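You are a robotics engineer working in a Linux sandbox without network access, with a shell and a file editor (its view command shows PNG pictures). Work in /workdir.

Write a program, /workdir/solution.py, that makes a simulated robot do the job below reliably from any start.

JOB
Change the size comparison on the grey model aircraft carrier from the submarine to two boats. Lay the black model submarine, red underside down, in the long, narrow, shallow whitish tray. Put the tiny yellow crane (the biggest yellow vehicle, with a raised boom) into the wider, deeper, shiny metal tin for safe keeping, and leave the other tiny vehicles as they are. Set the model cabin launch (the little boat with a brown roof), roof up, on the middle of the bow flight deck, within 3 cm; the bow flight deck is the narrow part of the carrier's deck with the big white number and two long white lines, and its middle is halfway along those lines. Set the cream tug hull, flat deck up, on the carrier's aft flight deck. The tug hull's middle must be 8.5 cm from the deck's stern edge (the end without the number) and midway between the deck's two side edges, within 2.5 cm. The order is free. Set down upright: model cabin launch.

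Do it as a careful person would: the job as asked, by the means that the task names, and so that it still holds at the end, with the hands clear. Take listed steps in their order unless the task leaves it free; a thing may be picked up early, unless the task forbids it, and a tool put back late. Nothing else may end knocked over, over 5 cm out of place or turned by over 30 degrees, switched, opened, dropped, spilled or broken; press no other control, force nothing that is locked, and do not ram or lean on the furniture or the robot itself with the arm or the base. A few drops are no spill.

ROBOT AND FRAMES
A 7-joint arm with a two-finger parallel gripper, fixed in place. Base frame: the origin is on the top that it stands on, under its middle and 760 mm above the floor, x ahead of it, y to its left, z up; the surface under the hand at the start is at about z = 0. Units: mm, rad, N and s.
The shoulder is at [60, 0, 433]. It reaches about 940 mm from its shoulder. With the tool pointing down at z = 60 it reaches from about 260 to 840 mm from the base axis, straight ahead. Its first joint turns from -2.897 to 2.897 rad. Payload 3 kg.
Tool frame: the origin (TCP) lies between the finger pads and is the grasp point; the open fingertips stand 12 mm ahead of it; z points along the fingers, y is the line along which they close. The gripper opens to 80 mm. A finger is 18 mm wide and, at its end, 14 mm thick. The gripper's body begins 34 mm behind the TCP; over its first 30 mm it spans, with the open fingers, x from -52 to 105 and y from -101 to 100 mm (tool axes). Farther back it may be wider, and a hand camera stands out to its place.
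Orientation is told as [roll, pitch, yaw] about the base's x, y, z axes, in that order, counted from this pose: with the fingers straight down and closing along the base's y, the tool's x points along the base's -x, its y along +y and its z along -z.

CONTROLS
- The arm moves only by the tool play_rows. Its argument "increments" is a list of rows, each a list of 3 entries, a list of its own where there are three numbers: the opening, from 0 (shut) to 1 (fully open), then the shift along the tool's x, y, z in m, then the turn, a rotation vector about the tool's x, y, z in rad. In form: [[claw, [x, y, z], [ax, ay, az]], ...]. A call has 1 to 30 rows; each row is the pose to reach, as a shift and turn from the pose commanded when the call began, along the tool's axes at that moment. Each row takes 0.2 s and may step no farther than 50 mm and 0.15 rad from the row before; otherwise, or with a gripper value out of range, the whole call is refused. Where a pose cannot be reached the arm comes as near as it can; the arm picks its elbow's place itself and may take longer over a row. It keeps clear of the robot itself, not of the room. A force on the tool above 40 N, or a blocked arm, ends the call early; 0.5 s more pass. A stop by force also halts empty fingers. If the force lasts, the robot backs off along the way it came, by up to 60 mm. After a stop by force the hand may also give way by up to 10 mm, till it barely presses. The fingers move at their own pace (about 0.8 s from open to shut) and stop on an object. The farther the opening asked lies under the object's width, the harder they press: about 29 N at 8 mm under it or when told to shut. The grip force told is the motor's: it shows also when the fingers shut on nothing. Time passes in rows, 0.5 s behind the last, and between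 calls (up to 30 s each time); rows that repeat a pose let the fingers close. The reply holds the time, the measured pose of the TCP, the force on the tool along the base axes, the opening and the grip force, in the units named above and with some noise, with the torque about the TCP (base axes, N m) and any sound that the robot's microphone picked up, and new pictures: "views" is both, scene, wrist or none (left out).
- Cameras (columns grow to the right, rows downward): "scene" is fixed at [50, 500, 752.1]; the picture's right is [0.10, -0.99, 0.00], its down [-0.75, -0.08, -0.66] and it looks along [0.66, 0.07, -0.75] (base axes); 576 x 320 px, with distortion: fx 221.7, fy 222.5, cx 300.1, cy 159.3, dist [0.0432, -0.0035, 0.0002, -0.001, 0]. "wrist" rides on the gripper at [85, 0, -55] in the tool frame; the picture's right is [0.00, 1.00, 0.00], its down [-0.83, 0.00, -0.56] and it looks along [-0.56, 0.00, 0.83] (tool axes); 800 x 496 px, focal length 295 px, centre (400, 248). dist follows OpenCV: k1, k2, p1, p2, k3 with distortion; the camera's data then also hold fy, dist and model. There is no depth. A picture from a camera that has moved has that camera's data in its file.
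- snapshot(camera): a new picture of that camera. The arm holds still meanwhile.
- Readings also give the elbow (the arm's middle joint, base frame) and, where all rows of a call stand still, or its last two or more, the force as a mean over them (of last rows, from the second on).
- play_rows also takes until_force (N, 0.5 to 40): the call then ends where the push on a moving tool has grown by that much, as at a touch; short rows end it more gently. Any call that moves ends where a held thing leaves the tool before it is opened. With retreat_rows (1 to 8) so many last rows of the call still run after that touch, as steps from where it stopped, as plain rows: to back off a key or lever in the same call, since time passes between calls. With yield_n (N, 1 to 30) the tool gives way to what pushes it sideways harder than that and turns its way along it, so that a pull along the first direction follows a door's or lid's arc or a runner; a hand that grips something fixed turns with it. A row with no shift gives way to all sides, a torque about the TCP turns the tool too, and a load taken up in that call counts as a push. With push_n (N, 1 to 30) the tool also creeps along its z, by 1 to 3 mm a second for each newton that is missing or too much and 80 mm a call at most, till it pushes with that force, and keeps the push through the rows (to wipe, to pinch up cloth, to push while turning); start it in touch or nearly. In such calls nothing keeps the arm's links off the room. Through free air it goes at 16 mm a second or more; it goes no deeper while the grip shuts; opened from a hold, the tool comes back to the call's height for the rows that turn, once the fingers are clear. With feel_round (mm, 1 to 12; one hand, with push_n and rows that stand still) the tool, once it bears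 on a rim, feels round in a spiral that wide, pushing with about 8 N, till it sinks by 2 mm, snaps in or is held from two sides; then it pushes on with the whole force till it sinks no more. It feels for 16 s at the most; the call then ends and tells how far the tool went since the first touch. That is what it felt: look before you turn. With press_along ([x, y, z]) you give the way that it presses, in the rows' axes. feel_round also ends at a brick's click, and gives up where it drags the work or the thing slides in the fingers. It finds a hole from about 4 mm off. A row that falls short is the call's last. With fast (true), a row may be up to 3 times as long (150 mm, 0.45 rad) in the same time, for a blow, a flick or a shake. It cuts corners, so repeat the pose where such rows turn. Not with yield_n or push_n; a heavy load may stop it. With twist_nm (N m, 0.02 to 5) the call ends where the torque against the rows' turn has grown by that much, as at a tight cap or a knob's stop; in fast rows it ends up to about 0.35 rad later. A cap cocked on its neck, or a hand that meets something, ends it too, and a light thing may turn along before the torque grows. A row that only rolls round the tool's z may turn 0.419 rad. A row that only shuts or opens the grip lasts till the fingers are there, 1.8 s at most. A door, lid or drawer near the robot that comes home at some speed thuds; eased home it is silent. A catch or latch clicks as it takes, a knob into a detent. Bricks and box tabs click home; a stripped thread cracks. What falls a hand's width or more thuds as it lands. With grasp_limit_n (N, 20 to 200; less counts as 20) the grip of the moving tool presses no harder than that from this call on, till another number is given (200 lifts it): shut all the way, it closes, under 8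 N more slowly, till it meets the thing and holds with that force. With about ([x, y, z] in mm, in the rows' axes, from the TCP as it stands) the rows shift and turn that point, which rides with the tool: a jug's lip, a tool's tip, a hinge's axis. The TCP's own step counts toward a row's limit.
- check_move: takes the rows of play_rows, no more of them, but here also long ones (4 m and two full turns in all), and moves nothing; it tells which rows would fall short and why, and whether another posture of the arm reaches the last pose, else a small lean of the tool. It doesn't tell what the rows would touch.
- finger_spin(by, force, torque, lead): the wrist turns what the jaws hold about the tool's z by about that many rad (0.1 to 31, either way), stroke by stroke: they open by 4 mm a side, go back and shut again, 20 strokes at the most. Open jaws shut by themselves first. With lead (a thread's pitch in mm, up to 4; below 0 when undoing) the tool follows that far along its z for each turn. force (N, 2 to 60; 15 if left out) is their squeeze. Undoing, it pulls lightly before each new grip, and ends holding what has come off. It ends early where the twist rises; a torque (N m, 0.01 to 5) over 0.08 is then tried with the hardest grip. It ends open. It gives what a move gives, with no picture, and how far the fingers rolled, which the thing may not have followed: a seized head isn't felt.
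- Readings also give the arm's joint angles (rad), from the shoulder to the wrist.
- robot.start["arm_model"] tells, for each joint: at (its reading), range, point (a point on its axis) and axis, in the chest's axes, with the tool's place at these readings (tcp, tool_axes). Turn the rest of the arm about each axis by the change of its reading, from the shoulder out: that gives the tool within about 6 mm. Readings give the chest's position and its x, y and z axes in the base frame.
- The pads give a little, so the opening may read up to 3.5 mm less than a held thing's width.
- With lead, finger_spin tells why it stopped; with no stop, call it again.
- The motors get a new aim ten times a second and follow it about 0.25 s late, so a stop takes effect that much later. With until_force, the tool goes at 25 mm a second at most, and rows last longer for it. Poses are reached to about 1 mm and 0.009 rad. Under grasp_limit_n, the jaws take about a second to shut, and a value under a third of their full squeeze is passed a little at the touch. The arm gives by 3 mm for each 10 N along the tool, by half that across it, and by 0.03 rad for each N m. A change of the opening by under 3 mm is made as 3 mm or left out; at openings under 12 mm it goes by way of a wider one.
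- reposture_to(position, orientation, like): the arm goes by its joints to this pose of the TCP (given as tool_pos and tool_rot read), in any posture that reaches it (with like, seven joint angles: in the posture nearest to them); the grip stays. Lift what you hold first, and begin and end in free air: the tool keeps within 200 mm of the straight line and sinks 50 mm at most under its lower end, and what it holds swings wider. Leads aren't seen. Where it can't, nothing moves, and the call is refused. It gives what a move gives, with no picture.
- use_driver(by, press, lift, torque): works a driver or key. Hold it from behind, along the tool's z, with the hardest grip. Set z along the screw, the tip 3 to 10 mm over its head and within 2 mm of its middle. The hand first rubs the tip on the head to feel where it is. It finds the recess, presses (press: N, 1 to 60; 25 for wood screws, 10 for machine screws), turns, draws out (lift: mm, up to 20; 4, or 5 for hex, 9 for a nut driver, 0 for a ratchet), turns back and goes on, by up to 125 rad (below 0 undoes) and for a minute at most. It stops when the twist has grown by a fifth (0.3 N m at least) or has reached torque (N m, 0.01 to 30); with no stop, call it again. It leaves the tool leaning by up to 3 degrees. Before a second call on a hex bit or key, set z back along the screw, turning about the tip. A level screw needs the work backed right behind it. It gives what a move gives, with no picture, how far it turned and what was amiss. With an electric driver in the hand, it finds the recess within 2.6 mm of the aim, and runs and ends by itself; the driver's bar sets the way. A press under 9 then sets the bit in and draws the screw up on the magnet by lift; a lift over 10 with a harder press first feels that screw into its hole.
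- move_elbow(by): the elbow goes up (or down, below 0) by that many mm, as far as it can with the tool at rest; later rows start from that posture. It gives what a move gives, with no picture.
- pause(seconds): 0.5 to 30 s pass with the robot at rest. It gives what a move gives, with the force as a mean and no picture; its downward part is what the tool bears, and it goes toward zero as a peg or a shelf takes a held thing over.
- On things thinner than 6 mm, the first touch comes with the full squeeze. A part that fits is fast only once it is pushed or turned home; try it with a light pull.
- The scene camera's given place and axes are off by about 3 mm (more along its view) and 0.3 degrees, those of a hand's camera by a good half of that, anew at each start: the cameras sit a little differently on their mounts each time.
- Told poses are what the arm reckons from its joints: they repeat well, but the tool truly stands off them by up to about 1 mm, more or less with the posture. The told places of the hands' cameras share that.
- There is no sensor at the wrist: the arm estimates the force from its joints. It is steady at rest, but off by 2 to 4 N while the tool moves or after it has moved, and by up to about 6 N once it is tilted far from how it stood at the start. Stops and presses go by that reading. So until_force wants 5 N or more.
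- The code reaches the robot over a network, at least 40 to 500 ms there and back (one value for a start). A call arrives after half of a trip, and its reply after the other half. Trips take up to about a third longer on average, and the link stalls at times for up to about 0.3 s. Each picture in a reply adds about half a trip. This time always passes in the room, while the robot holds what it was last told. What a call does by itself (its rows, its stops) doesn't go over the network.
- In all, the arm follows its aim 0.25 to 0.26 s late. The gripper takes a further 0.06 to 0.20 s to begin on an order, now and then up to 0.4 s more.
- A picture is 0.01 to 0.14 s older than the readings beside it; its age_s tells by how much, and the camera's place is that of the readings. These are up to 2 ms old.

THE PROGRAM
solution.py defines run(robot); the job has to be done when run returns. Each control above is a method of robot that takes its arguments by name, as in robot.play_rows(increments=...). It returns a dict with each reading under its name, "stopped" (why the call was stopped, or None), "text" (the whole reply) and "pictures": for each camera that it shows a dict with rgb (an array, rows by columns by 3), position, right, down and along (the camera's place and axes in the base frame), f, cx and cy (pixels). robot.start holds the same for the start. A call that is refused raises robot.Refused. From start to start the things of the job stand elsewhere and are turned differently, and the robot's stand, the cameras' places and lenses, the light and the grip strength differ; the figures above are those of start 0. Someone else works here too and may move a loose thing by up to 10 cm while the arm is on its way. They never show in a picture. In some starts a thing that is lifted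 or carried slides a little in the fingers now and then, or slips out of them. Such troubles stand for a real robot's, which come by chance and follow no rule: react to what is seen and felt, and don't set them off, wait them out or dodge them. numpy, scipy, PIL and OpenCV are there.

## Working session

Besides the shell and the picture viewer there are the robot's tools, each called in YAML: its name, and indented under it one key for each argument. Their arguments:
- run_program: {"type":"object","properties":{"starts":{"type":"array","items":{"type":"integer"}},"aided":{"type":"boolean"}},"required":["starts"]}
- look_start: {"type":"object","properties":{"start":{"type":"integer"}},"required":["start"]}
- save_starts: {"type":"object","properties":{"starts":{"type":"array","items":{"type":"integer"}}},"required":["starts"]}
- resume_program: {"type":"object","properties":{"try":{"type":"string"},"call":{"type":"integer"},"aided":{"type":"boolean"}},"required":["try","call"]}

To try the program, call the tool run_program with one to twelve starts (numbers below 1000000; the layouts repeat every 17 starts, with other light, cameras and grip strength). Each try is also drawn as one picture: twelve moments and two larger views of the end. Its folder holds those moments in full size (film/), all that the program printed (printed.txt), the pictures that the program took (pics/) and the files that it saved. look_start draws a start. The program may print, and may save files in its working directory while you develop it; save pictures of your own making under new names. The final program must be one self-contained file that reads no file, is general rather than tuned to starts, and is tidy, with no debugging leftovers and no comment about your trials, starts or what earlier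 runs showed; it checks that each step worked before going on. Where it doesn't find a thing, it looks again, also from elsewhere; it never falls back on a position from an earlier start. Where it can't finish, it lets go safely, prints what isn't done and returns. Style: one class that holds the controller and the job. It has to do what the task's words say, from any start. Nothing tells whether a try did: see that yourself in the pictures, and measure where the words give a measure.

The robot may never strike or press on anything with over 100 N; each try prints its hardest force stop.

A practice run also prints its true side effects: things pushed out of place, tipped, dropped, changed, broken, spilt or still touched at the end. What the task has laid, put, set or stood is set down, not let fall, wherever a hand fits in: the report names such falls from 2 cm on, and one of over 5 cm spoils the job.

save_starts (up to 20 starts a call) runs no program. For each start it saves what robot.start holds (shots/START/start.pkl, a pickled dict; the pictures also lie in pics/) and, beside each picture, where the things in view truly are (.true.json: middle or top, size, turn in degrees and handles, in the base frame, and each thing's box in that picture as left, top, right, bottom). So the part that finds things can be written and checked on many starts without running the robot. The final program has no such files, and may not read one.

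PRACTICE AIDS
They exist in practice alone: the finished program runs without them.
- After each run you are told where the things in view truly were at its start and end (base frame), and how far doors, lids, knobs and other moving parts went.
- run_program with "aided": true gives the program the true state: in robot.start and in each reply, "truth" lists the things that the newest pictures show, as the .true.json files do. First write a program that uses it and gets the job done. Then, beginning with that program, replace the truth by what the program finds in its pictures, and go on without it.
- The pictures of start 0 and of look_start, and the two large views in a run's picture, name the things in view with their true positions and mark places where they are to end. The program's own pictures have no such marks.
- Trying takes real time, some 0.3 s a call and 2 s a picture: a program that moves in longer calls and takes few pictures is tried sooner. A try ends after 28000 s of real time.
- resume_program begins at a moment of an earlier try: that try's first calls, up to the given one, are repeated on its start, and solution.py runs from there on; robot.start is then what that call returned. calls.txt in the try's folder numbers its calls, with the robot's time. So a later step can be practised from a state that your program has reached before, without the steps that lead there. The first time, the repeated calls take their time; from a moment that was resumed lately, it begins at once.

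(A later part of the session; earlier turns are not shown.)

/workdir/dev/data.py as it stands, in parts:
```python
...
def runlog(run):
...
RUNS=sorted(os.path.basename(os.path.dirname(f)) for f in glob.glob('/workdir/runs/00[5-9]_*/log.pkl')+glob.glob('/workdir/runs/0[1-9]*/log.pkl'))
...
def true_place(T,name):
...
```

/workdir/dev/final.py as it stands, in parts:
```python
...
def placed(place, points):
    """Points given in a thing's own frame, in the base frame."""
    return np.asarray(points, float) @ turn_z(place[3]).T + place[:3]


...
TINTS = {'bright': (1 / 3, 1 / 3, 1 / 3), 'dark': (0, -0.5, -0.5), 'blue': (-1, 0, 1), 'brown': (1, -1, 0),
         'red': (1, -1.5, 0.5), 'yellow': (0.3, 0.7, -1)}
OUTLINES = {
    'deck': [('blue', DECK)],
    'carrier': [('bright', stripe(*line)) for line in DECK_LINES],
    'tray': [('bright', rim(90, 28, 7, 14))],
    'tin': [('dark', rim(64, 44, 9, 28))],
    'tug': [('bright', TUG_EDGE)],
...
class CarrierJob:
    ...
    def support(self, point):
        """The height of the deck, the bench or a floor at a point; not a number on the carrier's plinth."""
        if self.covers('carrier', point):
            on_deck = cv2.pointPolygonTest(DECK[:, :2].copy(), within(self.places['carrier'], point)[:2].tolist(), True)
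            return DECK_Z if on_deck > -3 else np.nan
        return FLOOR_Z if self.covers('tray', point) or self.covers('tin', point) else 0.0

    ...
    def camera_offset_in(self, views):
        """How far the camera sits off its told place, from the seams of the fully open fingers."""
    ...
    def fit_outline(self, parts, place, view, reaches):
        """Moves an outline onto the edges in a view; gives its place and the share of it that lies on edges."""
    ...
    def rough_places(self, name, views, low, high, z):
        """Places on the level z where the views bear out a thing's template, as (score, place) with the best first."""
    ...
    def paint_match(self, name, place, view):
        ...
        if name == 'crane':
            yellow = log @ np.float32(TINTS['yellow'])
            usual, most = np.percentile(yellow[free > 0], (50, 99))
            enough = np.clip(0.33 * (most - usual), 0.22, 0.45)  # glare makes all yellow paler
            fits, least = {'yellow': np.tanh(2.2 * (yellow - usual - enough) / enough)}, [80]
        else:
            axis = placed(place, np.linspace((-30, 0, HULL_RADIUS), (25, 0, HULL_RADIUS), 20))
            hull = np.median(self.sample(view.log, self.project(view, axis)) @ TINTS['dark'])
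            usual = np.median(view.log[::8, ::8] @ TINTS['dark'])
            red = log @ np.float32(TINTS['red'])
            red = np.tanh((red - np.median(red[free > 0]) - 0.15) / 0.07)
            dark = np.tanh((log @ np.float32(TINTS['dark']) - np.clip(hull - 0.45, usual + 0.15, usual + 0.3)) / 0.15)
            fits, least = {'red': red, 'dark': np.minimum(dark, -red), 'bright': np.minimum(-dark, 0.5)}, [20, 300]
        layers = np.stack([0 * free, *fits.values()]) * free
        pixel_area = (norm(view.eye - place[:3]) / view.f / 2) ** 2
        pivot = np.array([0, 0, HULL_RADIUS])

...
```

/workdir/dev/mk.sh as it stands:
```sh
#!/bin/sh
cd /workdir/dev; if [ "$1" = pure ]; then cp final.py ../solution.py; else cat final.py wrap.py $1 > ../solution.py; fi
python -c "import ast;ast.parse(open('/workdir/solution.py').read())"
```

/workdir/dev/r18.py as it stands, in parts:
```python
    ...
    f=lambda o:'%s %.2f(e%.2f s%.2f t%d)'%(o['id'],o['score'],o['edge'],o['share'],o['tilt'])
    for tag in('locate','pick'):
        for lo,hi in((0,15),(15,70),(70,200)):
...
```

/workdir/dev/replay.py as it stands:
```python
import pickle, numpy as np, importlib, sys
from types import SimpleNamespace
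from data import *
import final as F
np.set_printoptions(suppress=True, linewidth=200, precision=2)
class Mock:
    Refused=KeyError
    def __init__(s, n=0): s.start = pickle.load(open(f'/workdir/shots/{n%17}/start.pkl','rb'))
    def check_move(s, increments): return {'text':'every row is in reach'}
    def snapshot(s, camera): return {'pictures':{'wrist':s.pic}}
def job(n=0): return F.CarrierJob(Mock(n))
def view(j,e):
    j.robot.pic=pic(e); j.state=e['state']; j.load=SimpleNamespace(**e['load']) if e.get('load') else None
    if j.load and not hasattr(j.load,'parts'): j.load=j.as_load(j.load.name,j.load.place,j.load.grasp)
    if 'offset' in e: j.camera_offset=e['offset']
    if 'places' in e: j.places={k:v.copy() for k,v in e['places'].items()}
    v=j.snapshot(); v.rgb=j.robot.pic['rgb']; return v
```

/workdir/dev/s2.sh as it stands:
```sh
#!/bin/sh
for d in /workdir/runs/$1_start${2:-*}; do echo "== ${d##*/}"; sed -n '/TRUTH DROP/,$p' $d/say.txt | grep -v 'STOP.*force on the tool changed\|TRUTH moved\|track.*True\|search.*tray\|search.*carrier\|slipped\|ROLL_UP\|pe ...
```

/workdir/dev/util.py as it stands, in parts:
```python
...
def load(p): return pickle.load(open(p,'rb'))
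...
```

```bash
cd /workdir/dev; export OMP_NUM_THREADS=1; cat > r23.py <<'E'
# cache incl. carrier views
from replay import *
from multiprocessing import Pool
name='submarine'
def one(run):
    L=runlog(run); j=job(); off=j.camera_offset_in([view(j,dict(e,offset=np.zeros(3))) for e in L[:4]]); e=L[4]
    if e['tag']!='locate:carrier' or 'file' not in e: return []
    try: t=true_place(e['truth'],name)
    except KeyError: return []
    v=view(j,dict(e,offset=off)); t[2]=82
    fits=[j.fit_outline(F.OUTLINES[name],np.r_[F.placed(t,[0,s,0]),t[3]],v,(6,4,3,2,2)) for s in (-4,0,4)]
    c=[(True,*max(fits,key=lambda f:f[1]))]
    for a,p in j.rough_places(name,[v],j.places['carrier'][:2]-355,j.places['carrier'][:2]+355,82.)[:12]:
        if np.linalg.norm(p[:2]-t[:2])>75 and j.support(p)==82: c.append((False,*j.fit_outline(F.OUTLINES[name],p,v,(6,4,3,2,2))))
    return [dict(run=run,k=4,off=off,tilt=0,tag='deck',c=c)]
if __name__=='__main__':
    cv2.setNumThreads(1)
    runs=[r for r in RUNS if r[:3]>='008' and r[:3] not in('009','015')]
    with Pool(2) as p: R=sum(p.map(one,runs,1),[])
    old=[r for r in pickle.load(open('/tmp/r17.pkl','rb')) if r['tag']!='deck']
    pickle.dump(sorted(old+R,key=lambda r:r['run']),open('/tmp/r17.pkl','wb')); print(len(R),len(old))
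E
python r23.py; sed -i "s/for tag in('locate','pick')/for tag in('locate','pick','deck')/" r18.py; python r18.py
```

```text
73 333
locate 0 62 median 0.75 11_48:9 0.40(e0.60 s0.47 t9) 18_84:15 0.66(e0.66 s0.91 t10) 16_62:12 0.66(e0.66 s0.93 t1) 11_50:13 0.67(e0.67 s0.89 t7)
locate 15 49 median 0.62 13_48:10 0.43(e0.54 s0.56 t56) 13_48:12 0.48(e0.58 s0.58 t56) 12_41:11 0.50(e0.50 s0.82 t50) 18_85:13 0.51(e0.53 s0.67 t22)
locate 70 20 median 0.68 13_43:12 0.49(e0.49 s0.86 t112) 18_81:12 0.56(e0.56 s0.86 t130) 18_81:13 0.57(e0.57 s0.86 t130) 18_82:23 0.58(e0.68 s0.59 t104)
pick 0 98 median 0.72 10_6:14 0.35(e0.74 s0.33 t2) 14_56:15 0.36(e0.82 s0.30 t7) 11_48:14 0.37(e0.69 s0.38 t9) 11_48:8 0.47(e0.50 s0.66 t9)
pick 15 40 median 0.59 13_48:8 0.34(e0.43 s0.56 t56) 12_41:9 0.45(e0.45 s0.83 t50) 12_41:15 0.47(e0.47 s0.80 t50) 16_65:8 0.49(e0.49 s0.85 t50)
pick 70 4 median 0.68 18_82:20 0.60(e0.60 s0.83 t103) 18_82:19 0.67(e0.67 s0.85 t103) 18_82:15 0.68(e0.68 s0.86 t103) 18_82:18 0.69(e0.69 s0.86 t103)
deck 0 73 median 0.42 14_52:5 0.00(e0.76 s-0.14 t0) 17_70:5 0.00(e0.74 s-0.05 t0) 08_8:5 0.05(e0.25 s0.13 t0) 16_60:5 0.18(e0.76 s0.17 t0)
neg 17_74:6 0.24(e0.26 s0.65 t0) 13_43:156 0.23(e0.36 s0.45 t115) 18_86:24 0.21(e0.41 s0.36 t110) 18_82:22 0.17(e0.31 s0.38 t104) 13_48:113 0.15(e0.32 s0.33 t56) 13_48:20 0.15(e0.33 s0.32 t56) 13_35:97 0.15(e0.31 s0.34 t111) 18_86:24 0.15(e0.38 s0.27 t110)
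roll [(9, 25), (15, 11), (16, 5), (16, 16), (17, 13), (17, 16), (18, 16), (19, 16), (19, 19), (19, 27), (19, 30), (21, 16), (21, 30), (22, 22), (22, 25), (22, 27), (22, 30), (26, 30), (26, 33), (27, 25), (27, 30), (27, 36), (41, 44), (46, 42), (46, 44), (46, 50), (50, 50), (50, 53), (56, 56), (56, 60), (59, 63), (64, 63), (66, 63), (83, 81), (103, 105), (104, 102), (104, 105), (104, 109), (110, 112), (110, 116), (111, 112), (112, 123), (130, 126)]
```

```bash
cd /workdir/dev; export OMP_NUM_THREADS=1; python - <<'E'
import pickle,numpy as np
O=pickle.load(open('/tmp/r18.pkl','rb'))
d=lambda c:-(c[1]+c[2])/2
for tag in('locate','pick','deck'):
  for zz in (0,1):
    S=[o for o in O if o['true'] and o['tag']==tag and (o['z']>50)==zz]
    if not S: continue
    A=np.array([[d(o['hull'])-d(o['usual']),d(o['hull'])-max(d(s) for s in o['sides']),d(o['hull'])-min(d(s) for s in o['sides']),d(o['hull'])] for o in S])
    print(tag,zz,len(S)); print(np.percentile(A,[0,5,50,95,100],axis=0).T.round(2))
E
cp final.py /tmp/f0.py
try(){ cp /tmp/f0.py final.py; python - "$1" <<'E'
import sys
s=open('final.py').read(); old="usual = np.median(view.log[::8, ::8] @ TINTS['dark'])"
assert old in s; open('final.py','w').write(s.replace(old,sys.argv[1]))
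E
echo "#### $1"; python r18.py | grep -v ^roll | cut -c1-190; }
try "usual = min(np.median(view.log[::8, ::8] @ TINTS['dark']), np.median(log[free > 0][::8] @ TINTS['dark']))"
try "usual = np.percentile(view.log[::8, ::8] @ TINTS['dark'], 35)"
try "usual = np.median(log[free > 0][::8] @ TINTS['dark'])"
cp /tmp/f0.py final.py
```

```text
locate 0 84
[[ 0.51  0.6   0.7   1.11  1.15]
 [-0.02  0.26  0.66  1.02  1.21]
 [ 0.5   0.59  0.85  1.39  1.41]
 [-4.84 -4.71 -4.45 -4.14 -3.97]]
locate 1 47
[[ 0.35  0.45  0.55  0.62  0.67]
 [ 0.07  0.14  0.34  0.45  0.65]
 [ 0.47  0.5   0.61  0.67  0.95]
 [-4.92 -4.83 -4.41 -4.22 -4.2 ]]
pick 0 25
[[ 0.53  0.59  0.7   1.22  1.47]
 [ 0.13  0.16  0.48  1.04  1.08]
 [ 0.38  0.4   0.65  1.14  1.18]
 [-4.71 -4.6  -4.42 -4.15 -3.93]]
pick 1 117
[[ 0.27  0.36  0.58  0.79  0.83]
 [-0.3   0.11  0.3   0.46  0.59]
 [ 0.07  0.43  0.58  0.7   0.89]
 [-4.95 -4.64 -4.43 -4.21 -4.16]]
deck 1 73
[[-0.34 -0.31 -0.1   0.12  0.53]
 [-0.03  0.02  0.12  0.22  0.25]
 [ 0.32  0.34  0.41  0.5   0.89]
 [-5.13 -4.97 -4.8  -4.55 -4.2 ]]
#### usual = min(np.median(view.log[::8, ::8] @ TINTS['dark']), np.median(log[free > 0][::8] @ TINTS['dark']))
locate 0 62 median 0.75 11_48:9 0.43(e0.60 s0.50 t9) 18_84:15 0.66(e0.66 s0.91 t10) 16_62:12 0.66(e0.66 s0.93 t1) 11_50:13 0.67(e0.67 s0.89 t7)
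locate 15 49 median 0.62 12_41:11 0.50(e0.50 s0.83 t50) 13_48:12 0.50(e0.58 s0.61 t56) 18_85:13 0.51(e0.53 s0.68 t22) 13_48:10 0.53(e0.54 s0.69 t56)
locate 70 20 median 0.68 13_43:12 0.49(e0.49 s0.86 t112) 18_81:12 0.56(e0.56 s0.86 t130) 18_81:13 0.57(e0.57 s0.86 t130) 18_82:23 0.62(e0.68 s0.64 t104)
pick 0 98 median 0.72 10_6:14 0.35(e0.74 s0.33 t2) 14_56:15 0.36(e0.82 s0.30 t7) 11_48:14 0.37(e0.69 s0.38 t9) 11_48:8 0.50(e0.50 s0.71 t9)
pick 15 40 median 0.60 13_48:8 0.35(e0.43 s0.56 t56) 12_41:9 0.45(e0.45 s0.83 t50) 12_41:15 0.47(e0.47 s0.80 t50) 16_65:8 0.49(e0.49 s0.85 t50)
pick 70 4 median 0.68 18_82:20 0.60(e0.60 s0.83 t103) 18_82:19 0.67(e0.67 s0.85 t103) 18_82:15 0.68(e0.68 s0.86 t103) 18_82:18 0.69(e0.69 s0.86 t103)
deck 0 73 median 0.72 08_8:5 0.12(e0.25 s0.34 t0) 14_52:5 0.26(e0.76 s0.24 t0) 17_70:5 0.35(e0.74 s0.33 t0) 17_78:5 0.53(e0.76 s0.49 t0)
neg 17_74:6 0.24(e0.26 s0.65 t0) 18_86:24 0.24(e0.41 s0.41 t110) 13_43:156 0.23(e0.36 s0.45 t115) 18_82:25 0.20(e0.38 s0.37 t104) 13_43:12 0.19(e0.34 s0.40 t112) 18_82:27 0.19(e0.25 s0.53 t1
#### usual = np.percentile(view.log[::8, ::8] @ TINTS['dark'], 35)
locate 0 62 median 0.75 11_48:9 0.45(e0.60 s0.53 t9) 18_84:15 0.66(e0.66 s0.91 t10) 16_62:12 0.66(e0.66 s0.94 t1) 11_50:13 0.67(e0.67 s0.89 t7)
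locate 15 49 median 0.62 12_41:11 0.50(e0.50 s0.86 t50) 18_85:13 0.51(e0.53 s0.68 t22) 13_48:10 0.54(e0.54 s0.71 t56) 16_65:10 0.55(e0.55 s0.86 t50)
locate 70 20 median 0.68 13_43:12 0.49(e0.49 s0.87 t112) 18_81:12 0.56(e0.56 s0.86 t130) 18_81:13 0.57(e0.57 s0.86 t130) 18_82:23 0.61(e0.68 s0.63 t104)
pick 0 98 median 0.72 10_6:14 0.36(e0.74 s0.34 t2) 11_48:14 0.41(e0.69 s0.41 t9) 14_56:15 0.44(e0.82 s0.37 t7) 11_48:8 0.50(e0.50 s0.78 t9)
pick 15 40 median 0.60 13_48:8 0.43(e0.43 s0.70 t56) 12_41:9 0.45(e0.45 s0.86 t50) 12_41:15 0.47(e0.47 s0.84 t50) 16_65:8 0.49(e0.49 s0.85 t50)
pick 70 4 median 0.68 18_82:20 0.60(e0.60 s0.83 t103) 18_82:19 0.67(e0.67 s0.86 t103) 18_82:15 0.68(e0.68 s0.87 t103) 18_82:18 0.69(e0.69 s0.87 t103)
deck 0 73 median 0.64 08_8:5 0.08(e0.25 s0.21 t0) 14_52:5 0.14(e0.76 s0.13 t0) 17_70:5 0.20(e0.74 s0.19 t0) 17_78:5 0.41(e0.76 s0.38 t0)
neg 13_43:156 0.36(e0.36 s0.87 t115) 18_86:22 0.32(e0.41 s0.55 t110) 13_39:14 0.27(e0.33 s0.56 t119) 17_74:6 0.26(e0.26 s0.72 t0) 18_86:24 0.26(e0.41 s0.44 t110) 18_82:34 0.26(e0.26 s0.70 t1
#### usual = np.median(log[free > 0][::8] @ TINTS['dark'])
locate 0 62 median 0.75 11_48:9 0.43(e0.60 s0.50 t9) 18_84:15 0.66(e0.66 s0.91 t10) 16_62:12 0.66(e0.66 s0.93 t1) 11_50:13 0.67(e0.67 s0.89 t7)
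locate 15 49 median 0.62 12_41:11 0.50(e0.50 s0.83 t50) 13_48:12 0.50(e0.58 s0.61 t56) 18_85:13 0.51(e0.53 s0.68 t22) 13_48:10 0.53(e0.54 s0.69 t56)
locate 70 20 median 0.68 13_43:12 0.49(e0.49 s0.83 t112) 18_82:21 0.50(e0.69 s0.51 t104) 18_81:12 0.56(e0.56 s0.85 t130) 18_81:13 0.57(e0.57 s0.86 t130)
pick 0 98 median 0.72 14_56:15 0.28(e0.82 s0.24 t7) 10_6:14 0.32(e0.74 s0.30 t2) 11_48:14 0.34(e0.69 s0.35 t9) 11_48:8 0.50(e0.50 s0.71 t9)
pick 15 40 median 0.60 13_48:8 0.35(e0.43 s0.56 t56) 12_41:9 0.45(e0.45 s0.80 t50) 12_41:15 0.47(e0.47 s0.80 t50) 16_65:8 0.49(e0.49 s0.81 t50)
pick 70 4 median 0.68 18_82:20 0.60(e0.60 s0.83 t103) 18_82:19 0.67(e0.67 s0.84 t103) 18_82:15 0.68(e0.68 s0.86 t103) 18_82:18 0.69(e0.69 s0.86 t103)
deck 0 73 median 0.72 08_8:5 0.12(e0.25 s0.34 t0) 14_52:5 0.26(e0.76 s0.24 t0) 17_70:5 0.35(e0.74 s0.33 t0) 17_78:5 0.53(e0.76 s0.49 t0)
neg 18_86:24 0.24(e0.41 s0.41 t110) 18_82:25 0.20(e0.38 s0.37 t104) 13_43:12 0.19(e0.34 s0.40 t112) 18_82:27 0.19(e0.25 s0.53 t104) 13_43:156 0.19(e0.36 s0.36 t115) 18_86:24 0.18(e0.38 s0.34
```

```bash
cd /workdir/dev; python - <<'E'
s=open('final.py').read()
old="""            usual = np.median(view.log[::8, ::8] @ TINTS['dark'])
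"""
new="""            usual = min(np.median(colours @ TINTS['dark']) for colours in (view.log[::8, ::8], log[free > 0][::8]))
"""
assert old in s; open('final.py','w').write(s.replace(old,new))
E
./mk.sh x_near.py; cp final.py final_v3.py
```

```text
(no output)
```

run_program:
  starts: [80,82,83,88,90,91,92,93]
  aided: true

```text
start 80: the program ran to its end; ended at 190 s after 78 calls; force stops 0; side effects: none; picture: runs/020_start80/film.png
truly, at the start (base frame, mm): model submarine middle [619.0, 215.0, 99.0], turned -87.0 degrees; weighing tray top [310.0, 150.0, 1.0], turned -90.0 degrees; tiny crash crane middle [623.0, 388.0, 92.0], turned -90.0 degrees; offcut tin middle [387.0, 528.0, 14.0], turned -8.0 degrees; model cabin launch middle [215.0, 434.0, 16.0], turned -90.0 degrees; bow flight deck top [652.0, 580.0, 82.0], turned -90.0 degrees; tug hull middle [366.0, 684.0, 10.0], turned -85.0 degrees; aft flight deck top [638.0, 215.0, 82.0], turned -90.0 degrees; short thin dark sprue rod middle [498.0, 227.0, 4.0], turned -90.0 degrees; dark T-shaped runner middle [521.0, 205.0, 5.0], turned -90.0 degrees; short dark pinned offcut middle [537.0, 225.0, 4.0], turned -90.0 degrees; short light pinned offcut middle [500.0, 200.0, 4.0], turned -90.0 degrees; sprue corner middle [497.0, 262.0, 2.0], turned -90.0 degrees; long light runner with a long branch middle [497.0, 186.0, 5.0], turned -90.0 degrees; very thin light sprue rod middle [514.0, 193.0, 4.0], turned -90.0 degrees; thick dark runner with an end pin middle [531.0, 188.0, 5.0], turned -90.0 degrees
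truly, at the end (base frame, mm): model submarine middle [308.0, 140.0, 21.0], turned -91.0 degrees; weighing tray top [322.0, 149.0, 1.0], turned -91.0 degrees; offcut tin middle [387.0, 528.0, 14.0], turned -8.0 degrees; model cabin launch middle [215.0, 434.0, 16.0], turned -90.0 degrees; bow flight deck top [652.0, 580.0, 82.0], turned -90.0 degrees; tug hull middle [366.0, 684.0, 10.0], turned -85.0 degrees; aft flight deck top [638.0, 215.0, 82.0], turned -90.0 degrees; weighing tray middle [322.0, 149.0, 7.0], turned -91.0 degrees; tiny jet middle [190.0, 222.0, 4.0], turned -90.0 degrees; spare runner middle [190.0, 220.0, 2.0], turned -90.0 degrees; booklet cover middle [464.0, 130.0, 3.0], turned to -0.0 degrees (shut 0.0, open 180.0); instruction booklet middle [464.0, 130.0, 1.0], turned -91.0 degrees; stubby thick light offcut middle [490.0, 162.0, 5.0], turned -90.0 degrees; thin dark sprue rod middle [492.0, 185.0, 4.0], turned -90.0 degrees; cork sanding block middle [190.0, 50.0, 12.0], turned -82.0 degrees; long light runner with a long branch middle [497.0, 186.0, 5.0], turned -90.0 degrees
truly, parts that move: dial turns from 0 (shut) to 355 (open) degrees: 0 at the start, 0 to 0 on the way, 0 at the end; booklet cover turns from 0 (shut) to 180 (open) degrees: -0 at the start, -0 to -0 on the way, -0 at the end
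submarine: it slipped out of the fingers

start 82: the program ran to its end; ended at 277 s after 143 calls; force stops 0; side effects: none; picture: runs/020_start82/film.png
truly, at the start (base frame, mm): model submarine middle [619.0, 215.0, 99.0], turned -87.0 degrees; weighing tray top [301.0, 212.0, 1.0], turned 61.0 degrees; tiny crash crane middle [623.0, 388.0, 92.0], turned -90.0 degrees; offcut tin middle [248.0, 403.0, 14.0], turned 11.0 degrees; model cabin launch middle [441.0, 495.0, 16.0], turned -90.0 degrees; bow flight deck top [652.0, 580.0, 82.0], turned -90.0 degrees; tug hull middle [447.0, 625.0, 10.0], turned -85.0 degrees; aft flight deck top [638.0, 215.0, 82.0], turned -90.0 degrees; frigate hull middle [180.0, 640.0, 9.0], turned -93.0 degrees; destroyer hull middle [250.0, 650.0, 9.0], turned -78.0 degrees; tiny jet middle [190.0, 222.0, 4.0], turned -90.0 degrees; spare runner middle [190.0, 220.0, 2.0], turned -90.0 degrees
truly, at the end (base frame, mm): model submarine middle [290.0, 189.0, 23.0], turned -136.0 degrees; weighing tray top [301.0, 212.0, 1.0], turned 61.0 degrees; tiny crash crane middle [623.0, 388.0, 92.0], turned -90.0 degrees; offcut tin middle [248.0, 403.0, 14.0], turned 11.0 degrees; model cabin launch middle [441.0, 495.0, 16.0], turned -90.0 degrees; bow flight deck top [652.0, 580.0, 82.0], turned -90.0 degrees; tug hull middle [447.0, 625.0, 10.0], turned -85.0 degrees; aft flight deck top [638.0, 215.0, 82.0], turned -90.0 degrees; weighing tray middle [301.0, 212.0, 7.0], turned 61.0 degrees; tiny jet middle [190.0, 222.0, 4.0], turned -90.0 degrees; spare runner middle [190.0, 220.0, 2.0], turned -90.0 degrees; short thin dark sprue rod middle [498.0, 227.0, 4.0], turned -90.0 degrees; sprue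 corner middle [497.0, 262.0, 2.0], turned -90.0 degrees; booklet cover middle [464.0, 130.0, 3.0], turned to -0.0 degrees (shut 0.0, open 180.0); long light runner with a long branch middle [497.0, 186.0, 5.0], turned -90.0 degrees; instruction booklet middle [464.0, 130.0, 1.0], turned -91.0 degrees
truly, parts that move: dial turns from 0 (shut) to 355 (open) degrees: 0 at the start, 0 to 0 on the way, 0 at the end; booklet cover turns from 0 (shut) to 180 (open) degrees: -0 at the start, -0 to -0 on the way, -0 at the end
submarine: it slipped out of the fingers
submarine: it slipped out of the fingers
submarine: the hand has no room to push the submarine
submarine: the hand has no room to push the submarine
submarine: the hand has no room to push the submarine
submarine: the hand has no room to push the submarine
submarine: the hand has no room to push the submarine
submarine: the hand has no room to push the submarine
submarine: the hand has no room to push the submarine
submarine: the hand has no room to push the submarine
submarine: the hand has no room to push the submarine
submarine: the hand has no room to push the submarine
submarine: the hand has no room to push the submarine
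submarine: the hand has no room to push the submarine

start 83: the program ran to its end; ended at 133 s after 50 calls; force stops 0; side effects: none; picture: runs/020_start83/film.png
truly, at the start (base frame, mm): model submarine middle [619.0, 215.0, 99.0], turned -87.0 degrees; weighing tray top [272.0, 226.0, 1.0], turned 94.0 degrees; tiny crash crane middle [623.0, 388.0, 92.0], turned -90.0 degrees; offcut tin middle [306.0, 446.0, 14.0], turned 174.0 degrees; model cabin launch middle [215.0, 326.0, 16.0], turned -90.0 degrees; bow flight deck top [652.0, 580.0, 82.0], turned -90.0 degrees; tug hull middle [377.0, 697.0, 10.0], turned -85.0 degrees; aft flight deck top [638.0, 215.0, 82.0], turned -90.0 degrees; tiny narrow delta jet middle [497.0, 436.0, 9.0], turned -90.0 degrees; tiny folded-wing radar plane middle [505.0, 403.0, 12.0], turned -90.0 degrees; weighing tray middle [272.0, 226.0, 7.0], turned 94.0 degrees; tiny short-winged fighter middle [498.0, 474.0, 8.0], turned -90.0 degrees; aircraft sprue middle [524.0, 456.0, 18.0], turned -90.0 degrees; tiny wide delta jet middle [500.0, 510.0, 8.0], turned -90.0 degrees; destroyer hull middle [250.0, 650.0, 9.0], turned -78.0 degrees; dark runner with a side branch middle [512.0, 455.0, 2.0], turned -90.0 degrees
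truly, at the end (base frame, mm): model submarine middle [276.0, 224.0, 21.0], turned -82.0 degrees; weighing tray top [272.0, 226.0, 1.0], turned 94.0 degrees; offcut tin middle [306.0, 446.0, 14.0], turned 174.0 degrees; model cabin launch middle [215.0, 326.0, 16.0], turned -90.0 degrees; bow flight deck top [652.0, 580.0, 82.0], turned -90.0 degrees; tug hull middle [377.0, 697.0, 10.0], turned -85.0 degrees; aft flight deck top [638.0, 215.0, 82.0], turned -90.0 degrees; weighing tray middle [272.0, 226.0, 7.0], turned 94.0 degrees; tiny jet middle [190.0, 222.0, 4.0], turned -90.0 degrees; spare runner middle [190.0, 220.0, 2.0], turned -90.0 degrees; cork sanding block middle [190.0, 50.0, 12.0], turned -82.0 degrees; sprue corner middle [497.0, 262.0, 2.0], turned -90.0 degrees; short thin dark sprue rod middle [498.0, 227.0, 4.0], turned -90.0 degrees; thin dark sprue rod middle [492.0, 185.0, 4.0], turned -90.0 degrees; booklet cover middle [464.0, 130.0, 3.0], turned to -0.0 degrees (shut 0.0, open 180.0); instruction booklet middle [464.0, 130.0, 1.0], turned -91.0 degrees
truly, parts that move: dial turns from 0 (shut) to 355 (open) degrees: 0 at the start, 0 to 0 on the way, 0 at the end; booklet cover turns from 0 (shut) to 180 (open) degrees: -0 at the start, -0 to -0 on the way, -0 at the end
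submarine: it slipped out of the fingers

start 88: the program ran to its end; ended at 96 s after 42 calls; force stops 0; side effects: none; picture: runs/020_start88/film.png
truly, at the start (base frame, mm): model submarine middle [619.0, 265.0, 99.0], turned -87.0 degrees; weighing tray top [347.0, 310.0, 1.0], turned 95.0 degrees; tiny crash crane middle [623.0, 438.0, 92.0], turned -90.0 degrees; offcut tin middle [303.0, 516.0, 14.0], turned -87.0 degrees; model cabin launch middle [206.0, 429.0, 16.0], turned -90.0 degrees; bow flight deck top [652.0, 630.0, 82.0], turned -90.0 degrees; tug hull middle [434.0, 683.0, 10.0], turned -85.0 degrees; aft flight deck top [638.0, 265.0, 82.0], turned -90.0 degrees; light runner with three pins middle [518.0, 205.0, 5.0], turned -90.0 degrees; long light runner with a short branch middle [508.0, 230.0, 5.0], turned -90.0 degrees; thick dark runner with an end pin middle [531.0, 238.0, 5.0], turned -90.0 degrees; stubby thick light offcut middle [490.0, 212.0, 5.0], turned -90.0 degrees; long light runner with a long branch middle [497.0, 236.0, 5.0], turned -90.0 degrees; thin dark sprue rod middle [497.0, 214.0, 4.0], turned -87.0 degrees; plain light sprue rod middle [529.0, 190.0, 4.0], turned -90.0 degrees; dark T-shaped runner middle [521.0, 255.0, 5.0], turned -90.0 degrees
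truly, at the end (base frame, mm): model submarine middle [471.0, 348.0, 8.0], turned -63.0 degrees; weighing tray top [347.0, 310.0, 1.0], turned 95.0 degrees; offcut tin middle [303.0, 516.0, 14.0], turned -87.0 degrees; model cabin launch middle [206.0, 429.0, 16.0], turned -90.0 degrees; bow flight deck top [652.0, 630.0, 82.0], turned -90.0 degrees; tug hull middle [434.0, 683.0, 10.0], turned -85.0 degrees; aft flight deck top [638.0, 265.0, 82.0], turned -90.0 degrees; weighing tray middle [347.0, 310.0, 7.0], turned 95.0 degrees; tiny tow tractor middle [497.0, 384.0, 3.0], turned -90.0 degrees; sprue corner middle [497.0, 312.0, 2.0], turned -90.0 degrees; sprue stub middle [501.0, 374.0, 2.0], turned -90.0 degrees; short thin dark sprue rod middle [498.0, 277.0, 4.0], turned -93.0 degrees; tiny tow tractor middle [507.0, 405.0, 4.0], turned -90.0 degrees; tiny jet middle [190.0, 272.0, 4.0], turned -90.0 degrees; spare runner middle [190.0, 270.0, 2.0], turned -90.0 degrees; sprue stub middle [514.0, 377.0, 2.0], turned -90.0 degrees
truly, parts that move: dial turns from 0 (shut) to 355 (open) degrees: 0 at the start, 0 to 0 on the way, 0 at the end; booklet cover turns from 0 (shut) to 180 (open) degrees: -0 at the start, -0 to -0 on the way, -0 at the end
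submarine: it slipped out of the fingers
submarine: the hand finds no room to take it and set it down
submarine: the hand finds no room to take it and set it down

start 90: the program ran to its end; ended at 437 s after 218 calls; force stops 0; side effects: none; picture: runs/020_start90/film.png
truly, at the start (base frame, mm): model submarine middle [590.0, -286.0, 99.0], turned -132.0 degrees; weighing tray top [310.0, -75.0, 1.0], turned 54.0 degrees; tiny crash crane middle [716.0, -166.0, 92.0], turned -135.0 degrees; offcut tin middle [537.0, 152.0, 14.0], turned -45.0 degrees; model cabin launch middle [363.0, -128.0, 16.0], turned -135.0 degrees; bow flight deck top [871.0, -51.0, 82.0], turned -135.0 degrees; tug hull middle [748.0, 218.0, 10.0], turned -130.0 degrees; aft flight deck top [603.0, -299.0, 82.0], turned -135.0 degrees; sprue corner middle [537.0, -166.0, 2.0], turned -135.0 degrees; short light pinned offcut middle [496.0, -212.0, 4.0], turned -135.0 degrees; long light runner with a long branch middle [483.0, -219.0, 5.0], turned -135.0 degrees; thin dark sprue rod middle [479.0, -217.0, 4.0], turned -135.0 degrees; dark T-shaped runner middle [513.0, -223.0, 5.0], turned -135.0 degrees; long light runner with a short branch middle [486.0, -232.0, 5.0], turned -135.0 degrees; stubby thick light offcut middle [461.0, -231.0, 5.0], turned -135.0 degrees; thin dark sprue rod middle [467.0, -235.0, 4.0], turned -132.0 degrees
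truly, at the end (base frame, mm): model submarine middle [292.0, -60.0, 19.0], turned 50.0 degrees; weighing tray top [274.0, -46.0, 3.0], turned 50.0 degrees; offcut tin middle [537.0, 152.0, 14.0], turned -45.0 degrees; model cabin launch middle [364.0, -129.0, 16.0], turned -135.0 degrees; bow flight deck top [871.0, -51.0, 82.0], turned -135.0 degrees; tug hull middle [748.0, 218.0, 10.0], turned -130.0 degrees; weighing tray middle [274.0, -46.0, 9.0], turned 50.0 degrees; tiny jet middle [278.0, 33.0, 4.0], turned -129.0 degrees; spare runner middle [277.0, 31.0, 2.0], turned -129.0 degrees; cork sanding block middle [170.0, -99.0, 12.0], turned -127.0 degrees; booklet cover middle [420.0, -236.0, 3.0], turned to -0.0 degrees (shut 0.0, open 180.0); instruction booklet middle [420.0, -236.0, 1.0], turned -136.0 degrees; stubby thick light offcut middle [461.0, -231.0, 5.0], turned -135.0 degrees; thin dark sprue rod middle [479.0, -217.0, 4.0], turned -135.0 degrees; long light runner with a long branch middle [483.0, -219.0, 5.0], turned -135.0 degrees; thin dark sprue rod middle [467.0, -235.0, 4.0], turned -132.0 degrees
truly, parts that move: booklet cover turns from 0 (shut) to 180 (open) degrees: -0 at the start, -0 to -0 on the way, -0 at the end
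submarine: it slipped out of the fingers
submarine: it slipped out of the fingers
submarine: it slipped out of the fingers
submarine: the arm did not get there
submarine: the arm did not get there
submarine: the arm did not get there
submarine: the arm did not get there
submarine: the arm did not get there

start 91: the program ran to its end; ended at 116 s after 51 calls; force stops 0; side effects: none; picture: runs/020_start91/film.png
truly, at the start (base frame, mm): model submarine middle [619.0, 265.0, 99.0], turned -87.0 degrees; weighing tray top [310.0, 200.0, 1.0], turned -90.0 degrees; tiny crash crane middle [623.0, 438.0, 92.0], turned -90.0 degrees; offcut tin middle [343.0, 457.0, 14.0], turned -110.0 degrees; model cabin launch middle [233.0, 551.0, 16.0], turned -90.0 degrees; bow flight deck top [652.0, 630.0, 82.0], turned -90.0 degrees; tug hull middle [371.0, 650.0, 10.0], turned -85.0 degrees; aft flight deck top [638.0, 265.0, 82.0], turned -90.0 degrees; frigate hull middle [180.0, 690.0, 9.0], turned -93.0 degrees; destroyer hull middle [250.0, 700.0, 9.0], turned -78.0 degrees; tiny jet middle [190.0, 272.0, 4.0], turned -90.0 degrees; spare runner middle [190.0, 270.0, 2.0], turned -90.0 degrees; tiny short-winged fighter middle [498.0, 524.0, 8.0], turned -90.0 degrees; tiny narrow delta jet middle [497.0, 486.0, 9.0], turned -90.0 degrees; tiny wide delta jet middle [500.0, 560.0, 8.0], turned -90.0 degrees; weighing tray middle [310.0, 200.0, 7.0], turned -90.0 degrees
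truly, at the end (base frame, mm): model submarine middle [328.0, 198.0, 21.0], turned -91.0 degrees; weighing tray top [313.0, 200.0, 1.0], turned -90.0 degrees; tiny crash crane middle [623.0, 438.0, 92.0], turned -90.0 degrees; offcut tin middle [343.0, 457.0, 14.0], turned -110.0 degrees; model cabin launch middle [233.0, 551.0, 16.0], turned -90.0 degrees; bow flight deck top [652.0, 630.0, 82.0], turned -90.0 degrees; tug hull middle [371.0, 650.0, 10.0], turned -85.0 degrees; aft flight deck top [638.0, 265.0, 82.0], turned -90.0 degrees; weighing tray middle [313.0, 200.0, 7.0], turned -90.0 degrees; tiny jet middle [190.0, 272.0, 4.0], turned -90.0 degrees; spare runner middle [190.0, 270.0, 2.0], turned -90.0 degrees; booklet cover middle [464.0, 180.0, 3.0], turned to -0.0 degrees (shut 0.0, open 180.0); instruction booklet middle [464.0, 180.0, 1.0], turned -91.0 degrees; stubby thick light offcut middle [490.0, 212.0, 5.0], turned -90.0 degrees; thin dark sprue rod middle [492.0, 235.0, 4.0], turned -90.0 degrees; long light runner with a long branch middle [497.0, 236.0, 5.0], turned -90.0 degrees
truly, parts that move: dial turns from 0 (shut) to 355 (open) degrees: 0 at the start, 0 to 0 on the way, 0 at the end; booklet cover turns from 0 (shut) to 180 (open) degrees: -0 at the start, -0 to -0 on the way, -0 at the end
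submarine: it does not show where it was
submarine: it slipped out of the fingers

start 92: the program ran to its end; ended at 342 s after 138 calls; force stops 0; side effects: none; picture: runs/020_start92/film.png
truly, at the start (base frame, mm): model submarine middle [619.0, 215.0, 99.0], turned -87.0 degrees; weighing tray top [290.0, 170.0, 1.0], turned -88.0 degrees; tiny crash crane middle [623.0, 388.0, 92.0], turned -90.0 degrees; offcut tin middle [207.0, 454.0, 14.0], turned -82.0 degrees; model cabin launch middle [456.0, 281.0, 16.0], turned -90.0 degrees; bow flight deck top [652.0, 580.0, 82.0], turned -90.0 degrees; tug hull middle [401.0, 545.0, 10.0], turned -85.0 degrees; aft flight deck top [638.0, 215.0, 82.0], turned -90.0 degrees; tiny jet middle [190.0, 222.0, 4.0], turned -90.0 degrees; spare runner middle [190.0, 220.0, 2.0], turned -90.0 degrees; weighing tray middle [290.0, 170.0, 7.0], turned -88.0 degrees; frigate hull middle [180.0, 640.0, 9.0], turned -93.0 degrees; destroyer hull middle [250.0, 650.0, 9.0], turned -78.0 degrees; tiny narrow delta jet middle [497.0, 436.0, 9.0], turned -90.0 degrees; tiny folded-wing radar plane middle [505.0, 403.0, 12.0], turned -90.0 degrees; tiny short-winged fighter middle [498.0, 474.0, 8.0], turned -90.0 degrees
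truly, at the end (base frame, mm): model submarine middle [320.0, 174.0, 21.0], turned -92.0 degrees; weighing tray top [335.0, 169.0, 1.0], turned -92.0 degrees; offcut tin middle [207.0, 454.0, 14.0], turned -82.0 degrees; model cabin launch middle [456.0, 281.0, 16.0], turned -90.0 degrees; bow flight deck top [652.0, 580.0, 82.0], turned -90.0 degrees; tug hull middle [401.0, 545.0, 10.0], turned -85.0 degrees; aft flight deck top [638.0, 215.0, 82.0], turned -90.0 degrees; weighing tray middle [335.0, 169.0, 7.0], turned -92.0 degrees; tiny jet middle [190.0, 222.0, 4.0], turned -90.0 degrees; spare runner middle [190.0, 220.0, 2.0], turned -90.0 degrees; booklet cover middle [464.0, 130.0, 3.0], turned to -0.0 degrees (shut 0.0, open 180.0); instruction booklet middle [464.0, 130.0, 1.0], turned -91.0 degrees; cork sanding block middle [190.0, 50.0, 12.0], turned -82.0 degrees; thin dark sprue rod middle [492.0, 185.0, 4.0], turned -90.0 degrees; stubby thick light offcut middle [490.0, 162.0, 5.0], turned -90.0 degrees; long light runner with a long branch middle [497.0, 186.0, 5.0], turned -90.0 degrees
truly, parts that move: dial turns from 0 (shut) to 355 (open) degrees: 0 at the start, 0 to 0 on the way, 0 at the end; booklet cover turns from 0 (shut) to 180 (open) degrees: -0 at the start, -0 to -0 on the way, -0 at the end
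submarine: it slipped out of the fingers
submarine: it slipped out of the fingers

start 93: the program ran to its end; ended at 260 s after 144 calls; force stops 0; side effects: none; picture: runs/020_start93/film.png
truly, at the start (base frame, mm): model submarine middle [625.0, -250.0, 99.0], turned -132.0 degrees; weighing tray top [402.0, -52.0, 1.0], turned 62.0 degrees; tiny crash crane middle [751.0, -131.0, 92.0], turned -135.0 degrees; offcut tin middle [668.0, 141.0, 14.0], turned -60.0 degrees; model cabin launch middle [587.0, -20.0, 16.0], turned -135.0 degrees; bow flight deck top [907.0, -16.0, 82.0], turned -135.0 degrees; tug hull middle [798.0, 268.0, 10.0], turned -130.0 degrees; aft flight deck top [639.0, -264.0, 82.0], turned -135.0 degrees; weighing tray middle [402.0, -52.0, 7.0], turned 62.0 degrees; booklet cover middle [456.0, -200.0, 3.0], turned to -0.0 degrees (shut 0.0, open 180.0); stubby thick light offcut middle [496.0, -196.0, 5.0], turned -135.0 degrees; instruction booklet middle [456.0, -200.0, 1.0], turned -136.0 degrees; thin dark sprue rod middle [514.0, -181.0, 4.0], turned -135.0 degrees; long light runner with a long branch middle [519.0, -184.0, 5.0], turned -135.0 degrees; thin dark sprue rod middle [503.0, -200.0, 4.0], turned -132.0 degrees; short light pinned offcut middle [531.0, -177.0, 4.0], turned -135.0 degrees
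truly, at the end (base frame, mm): model submarine middle [414.0, -50.0, 21.0], turned -120.0 degrees; weighing tray top [405.0, -55.0, 1.0], turned 61.0 degrees; offcut tin middle [668.0, 141.0, 14.0], turned -60.0 degrees; model cabin launch middle [587.0, -20.0, 16.0], turned -135.0 degrees; bow flight deck top [907.0, -16.0, 82.0], turned -135.0 degrees; tug hull middle [798.0, 268.0, 10.0], turned -130.0 degrees; aft flight deck top [639.0, -264.0, 82.0], turned -135.0 degrees; weighing tray middle [405.0, -55.0, 7.0], turned 61.0 degrees; tiny jet middle [327.0, 58.0, 4.0], turned -135.0 degrees; spare runner middle [325.0, 57.0, 2.0], turned -135.0 degrees; booklet cover middle [456.0, -200.0, 3.0], turned to -0.0 degrees (shut 0.0, open 180.0); instruction booklet middle [456.0, -200.0, 1.0], turned -136.0 degrees; thin dark sprue rod middle [514.0, -181.0, 4.0], turned -135.0 degrees; short thin dark sprue rod middle [548.0, -156.0, 4.0], turned -135.0 degrees; sprue corner middle [572.0, -130.0, 2.0], turned -135.0 degrees; long light runner with a long branch middle [519.0, -184.0, 5.0], turned -135.0 degrees
truly, parts that move: booklet cover turns from 0 (shut) to 180 (open) degrees: -0 at the start, -0 to -0 on the way, -0 at the end
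submarine: it slipped out of the fingers
submarine: it slipped out of the fingers
submarine: it slipped out of the fingers
```

```bash
cd /workdir/dev; N=60 ./s2.sh 020
```

```text
== 020_start80
DROP [-5. 26. 0.] -14|#12:0.70|roll 114|now [-10. -4. 12.] -6 t 110|perch 4.0|PUSH submarine 6|#13:0.71|roll 118|now [-10. -10. 12.] -5 t 110|perch 4.0|PUSH submarine 4|#14:0.70|roll 118|now [-12. -10. 12.] -5 t 110|perch 4.0|PUSH submarine 3|#15:0.71|roll 118|now [-11. -10. 12.] -3 t 110|perch 4.0|STROKE 33|#16:0.67|roll 54|now [-11. 5. 18.] -4 t 51|perch 4.0|PUSH submarine 25|#17:0.40|roll 28|now [-9. 14. 21.] 0 t 16|perch 4.0|PUSH submarine 13|#18:0.50|roll 6|now [-8. 15. 21.] 0 t 8|perch 4.0|RESULT True|
== 020_start82
DROP [ 15. -27. 0.] -15|#12:0.72|#13:0.66|roll 110|now [ 8. -63. 9.] -11 t 108|plan bench 6 4.5 26|#18:0.63|roll 110|now [-164. -192. 8.] -60 t 110|STROKE 41|#20:0.73|roll -3|now [-140. -178. 17.] -62 t 5|plan tray 6 4.5 34
DROP [-17. 16. 0.] -21|#26:0.59|roll 19|now [-25. -1. 23.] -17 t 20|perch 4.0|PUSH submarine 27|LET_GO RuntimeError('the hand has no room to push the submarine') None|#28:0.62|roll 19|now [-24. -0. 23.] -17 t 20|perch 4.0|PUSH submarine 28|LET_GO RuntimeError('the hand has no room to push the submarine') None|#30:0.62|roll 16|now [-24. -0. 23.] -17 t 20|perch 4.0|PUSH submarine 28|LET_GO RuntimeError('the hand has no room to push the submarine') None|#32:0.63|roll 16|now [-25. -0. 23.] -17 t 20|perch 4.0|PUSH submarine 27|LET_GO RuntimeError('the hand has no room to push the submarine') None|#34:0.63|roll 19|now [-24. -0. 23.] -17 t 20|perch 4.0|#36:0.63|roll 16|now [-24. -0. 23.] -17 t 20|perch 4.0|PUSH submarine 27|LET_GO RuntimeError('the hand has no room to push the submarine') None|#38:0.62|roll 16|now [-24. -0. 23.] -17 t 20|perch 4.0|PUSH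 submarine 28|LET_GO RuntimeError('the hand has no room to push the submarine') None|#40:0.64|roll 19|now [-24. -0. 23.] -17 t 20|perch 4.0|PUSH submarine 28|
== 020_start83
DROP [17. 10. 0.] -16|#12:0.66|roll 32|now [-3. -8. 21.] 4 t 24|perch 4.0|STROKE 13|#13:0.64|roll -16|now [-5. 3. 21.] 4 t 16|perch 4.0|STROKE 8|#14:0.74|roll 6|now [-3. -4. 21.] 4 t 8|perch 4.0|RESULT True|
== 020_start88
DROP [ -0. -30. 0.] 7|#12:0.64|#13:0.67|roll 118|now [ 27. -127. 8.] 22 t 110|LET_GO LookupError('the hand finds no room to take it and set it down') None|#15:0.70|roll 118|now [ 29. -128. 8.] 22 t 110|LET_GO LookupError('the hand finds no room to take it and set it down') None|RESULT False|
== 020_start90
DROP [-25. -28. 0.] -11|#12:0.51|#13:0.57|roll 44|now [-30. -45. 15.] -2 t 41|PUSH tray 24|#16:0.61|roll 48|now [-25. -68. 15.] 2 t 41|plan tray -16 4.5 34
DROP [-12. 20. 0.] -12|#22:0.73|roll 98|now [12. 10. 14.] 14 t 97|perch 4.0|PUSH submarine 8|#23:0.70|roll 98|now [10. 18. 13.] 12 t 99|perch 4.0|plan bench -36 4.5 34|#28:0.71|roll 114|now [ 164. -119. 8.] 85 t 110|STROKE 43|#30:0.44|roll -28|now [ 137. -122. 16.] 88 t 26|plan tray 6 4.5 34
DROP [ 8. 14. 0.] 15|#36:0.55|roll 98|now [-1. -4. 22.] 24 t 93|perch 10.8|plan bench -16 4.5 34|#41:0.71|roll 94|now [ 171. -129. 10.] 89 t 91|#43:0.71|roll 94|now [ 170. -132. 10.] 89 t 91|STROKE 35|#45:0.56|roll 35|now [ 152. -131. 17.] 88 t 23|plan tray 6 4.5 34|#51:0.60|roll -58|now [ 5. -14. 19.] 2 t 55|track#51 tray False 0.29 d 3.6 err [ 0.4 -3.8 0. ] -3° tilt None|perch 4.0|STROKE 23|#53:0.58|roll -58|now [ 4. -24. 19.] 1 t 54|track#53 tray False 0.48 d 0.6 err [-3. 1.1 0. ] 0° tilt None|perch 4.0|STROKE 23|UNWIND [320.32 -34.81 120.71 0. 0.6 0.55] clock: 427.9;tool_pos: [309.5, -35.5, 112.7];tool_rot: [-0.004, 0.45|now [ 1. -23.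 19.] 1 t 55|
== 020_start91
DROP [ 2. -26. 0.] 3|#16:0.64|roll -51|now [-0. 1. 19.] -1 t 50|perch 4.0|STROKE 20|#17:0.73|roll 6|now [ -1. -19. 21.] -1 t 9|perch 4.0|RESULT True|
== 020_start92
DROP [-7. 29. 0.] -16|#12:0.57|roll 9|now [-2. 37. 17.] 0 t 11|PUSH tray 24|#15:0.70|roll 9|now [-3. 63. 17.] 0 t 11|plan tray 6 4.5 34
DROP [29. 22. 0.] -7|#21:0.69|roll 118|now [ 5. -1. 13.] -11 t 111|perch 4.0|PUSH submarine 12|#22:0.75|roll 118|now [ 2. -13. 12.] -11 t 110|track#22 tray False 0.19 d 1.4 err [ 1.2 -9.3 0. ] 179° tilt None|perch 4.0|PUSH submarine 8|#24:0.73|roll 118|now [ 2. -12. 12.] -7 t 110|perch 4.0|PUSH submarine 5|#25:0.73|roll 114|now [ 3. -10. 12.] -4 t 110|perch 4.0|STROKE 31|#26:0.65|roll 54|now [ 4. 4. 18.] -5 t 51|perch 4.0|PUSH submarine 25|#27:0.54|roll 54|now [ 5. 16. 18.] 3 t 51|perch 4.0|#29:0.42|roll 66|now [ 4. 10. 18.] 0 t 51|perch 4.0|PUSH submarine 15|#30:0.75|roll 118|now [ 5. -5. 12.] 1 t 110|perch 4.0|PUSH submarine 3|#31:0.73|roll 118|now [ 6. -9. 12.] 1 t 110|perch 4.0|STROKE 37|#32:0.52|roll 38|now [ 5. 10. 20.] 1 t 27|perch 4.0|PUSH submarine 19|
== 020_start93
DROP [-18. 24. 0.] -21|#12:0.50|roll -74|now [-22. 3. 22.] -21 t 71|perch 9.6|plan bench 6 4.5 34|#17:0.62|roll 51|now [168. -1. 15.] -63 t 50|plan tray 6 4.5 34
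DROP [-27. 16. 0.] 2|#23:0.60|roll 118|now [-22. 2. 16.] -13 t 113|perch 9.3|plan bench 6 4.5 34|#28:0.68|roll 110|now [221. 116. 8.] -17 t 110|STROKE 41|#30:0.65|roll -51|now [231. 163. 15.] -17 t 50|plan tray 6 4.5 34
DROP [13. 12. 0.] 8|#36:0.63|roll -28|now [11. 6. 20.] -1 t 25|perch 4.0|STROKE 12|#37:0.64|roll 9|now [11. -5. 21.] -1 t 14|perch 4.0|RESULT True|
```

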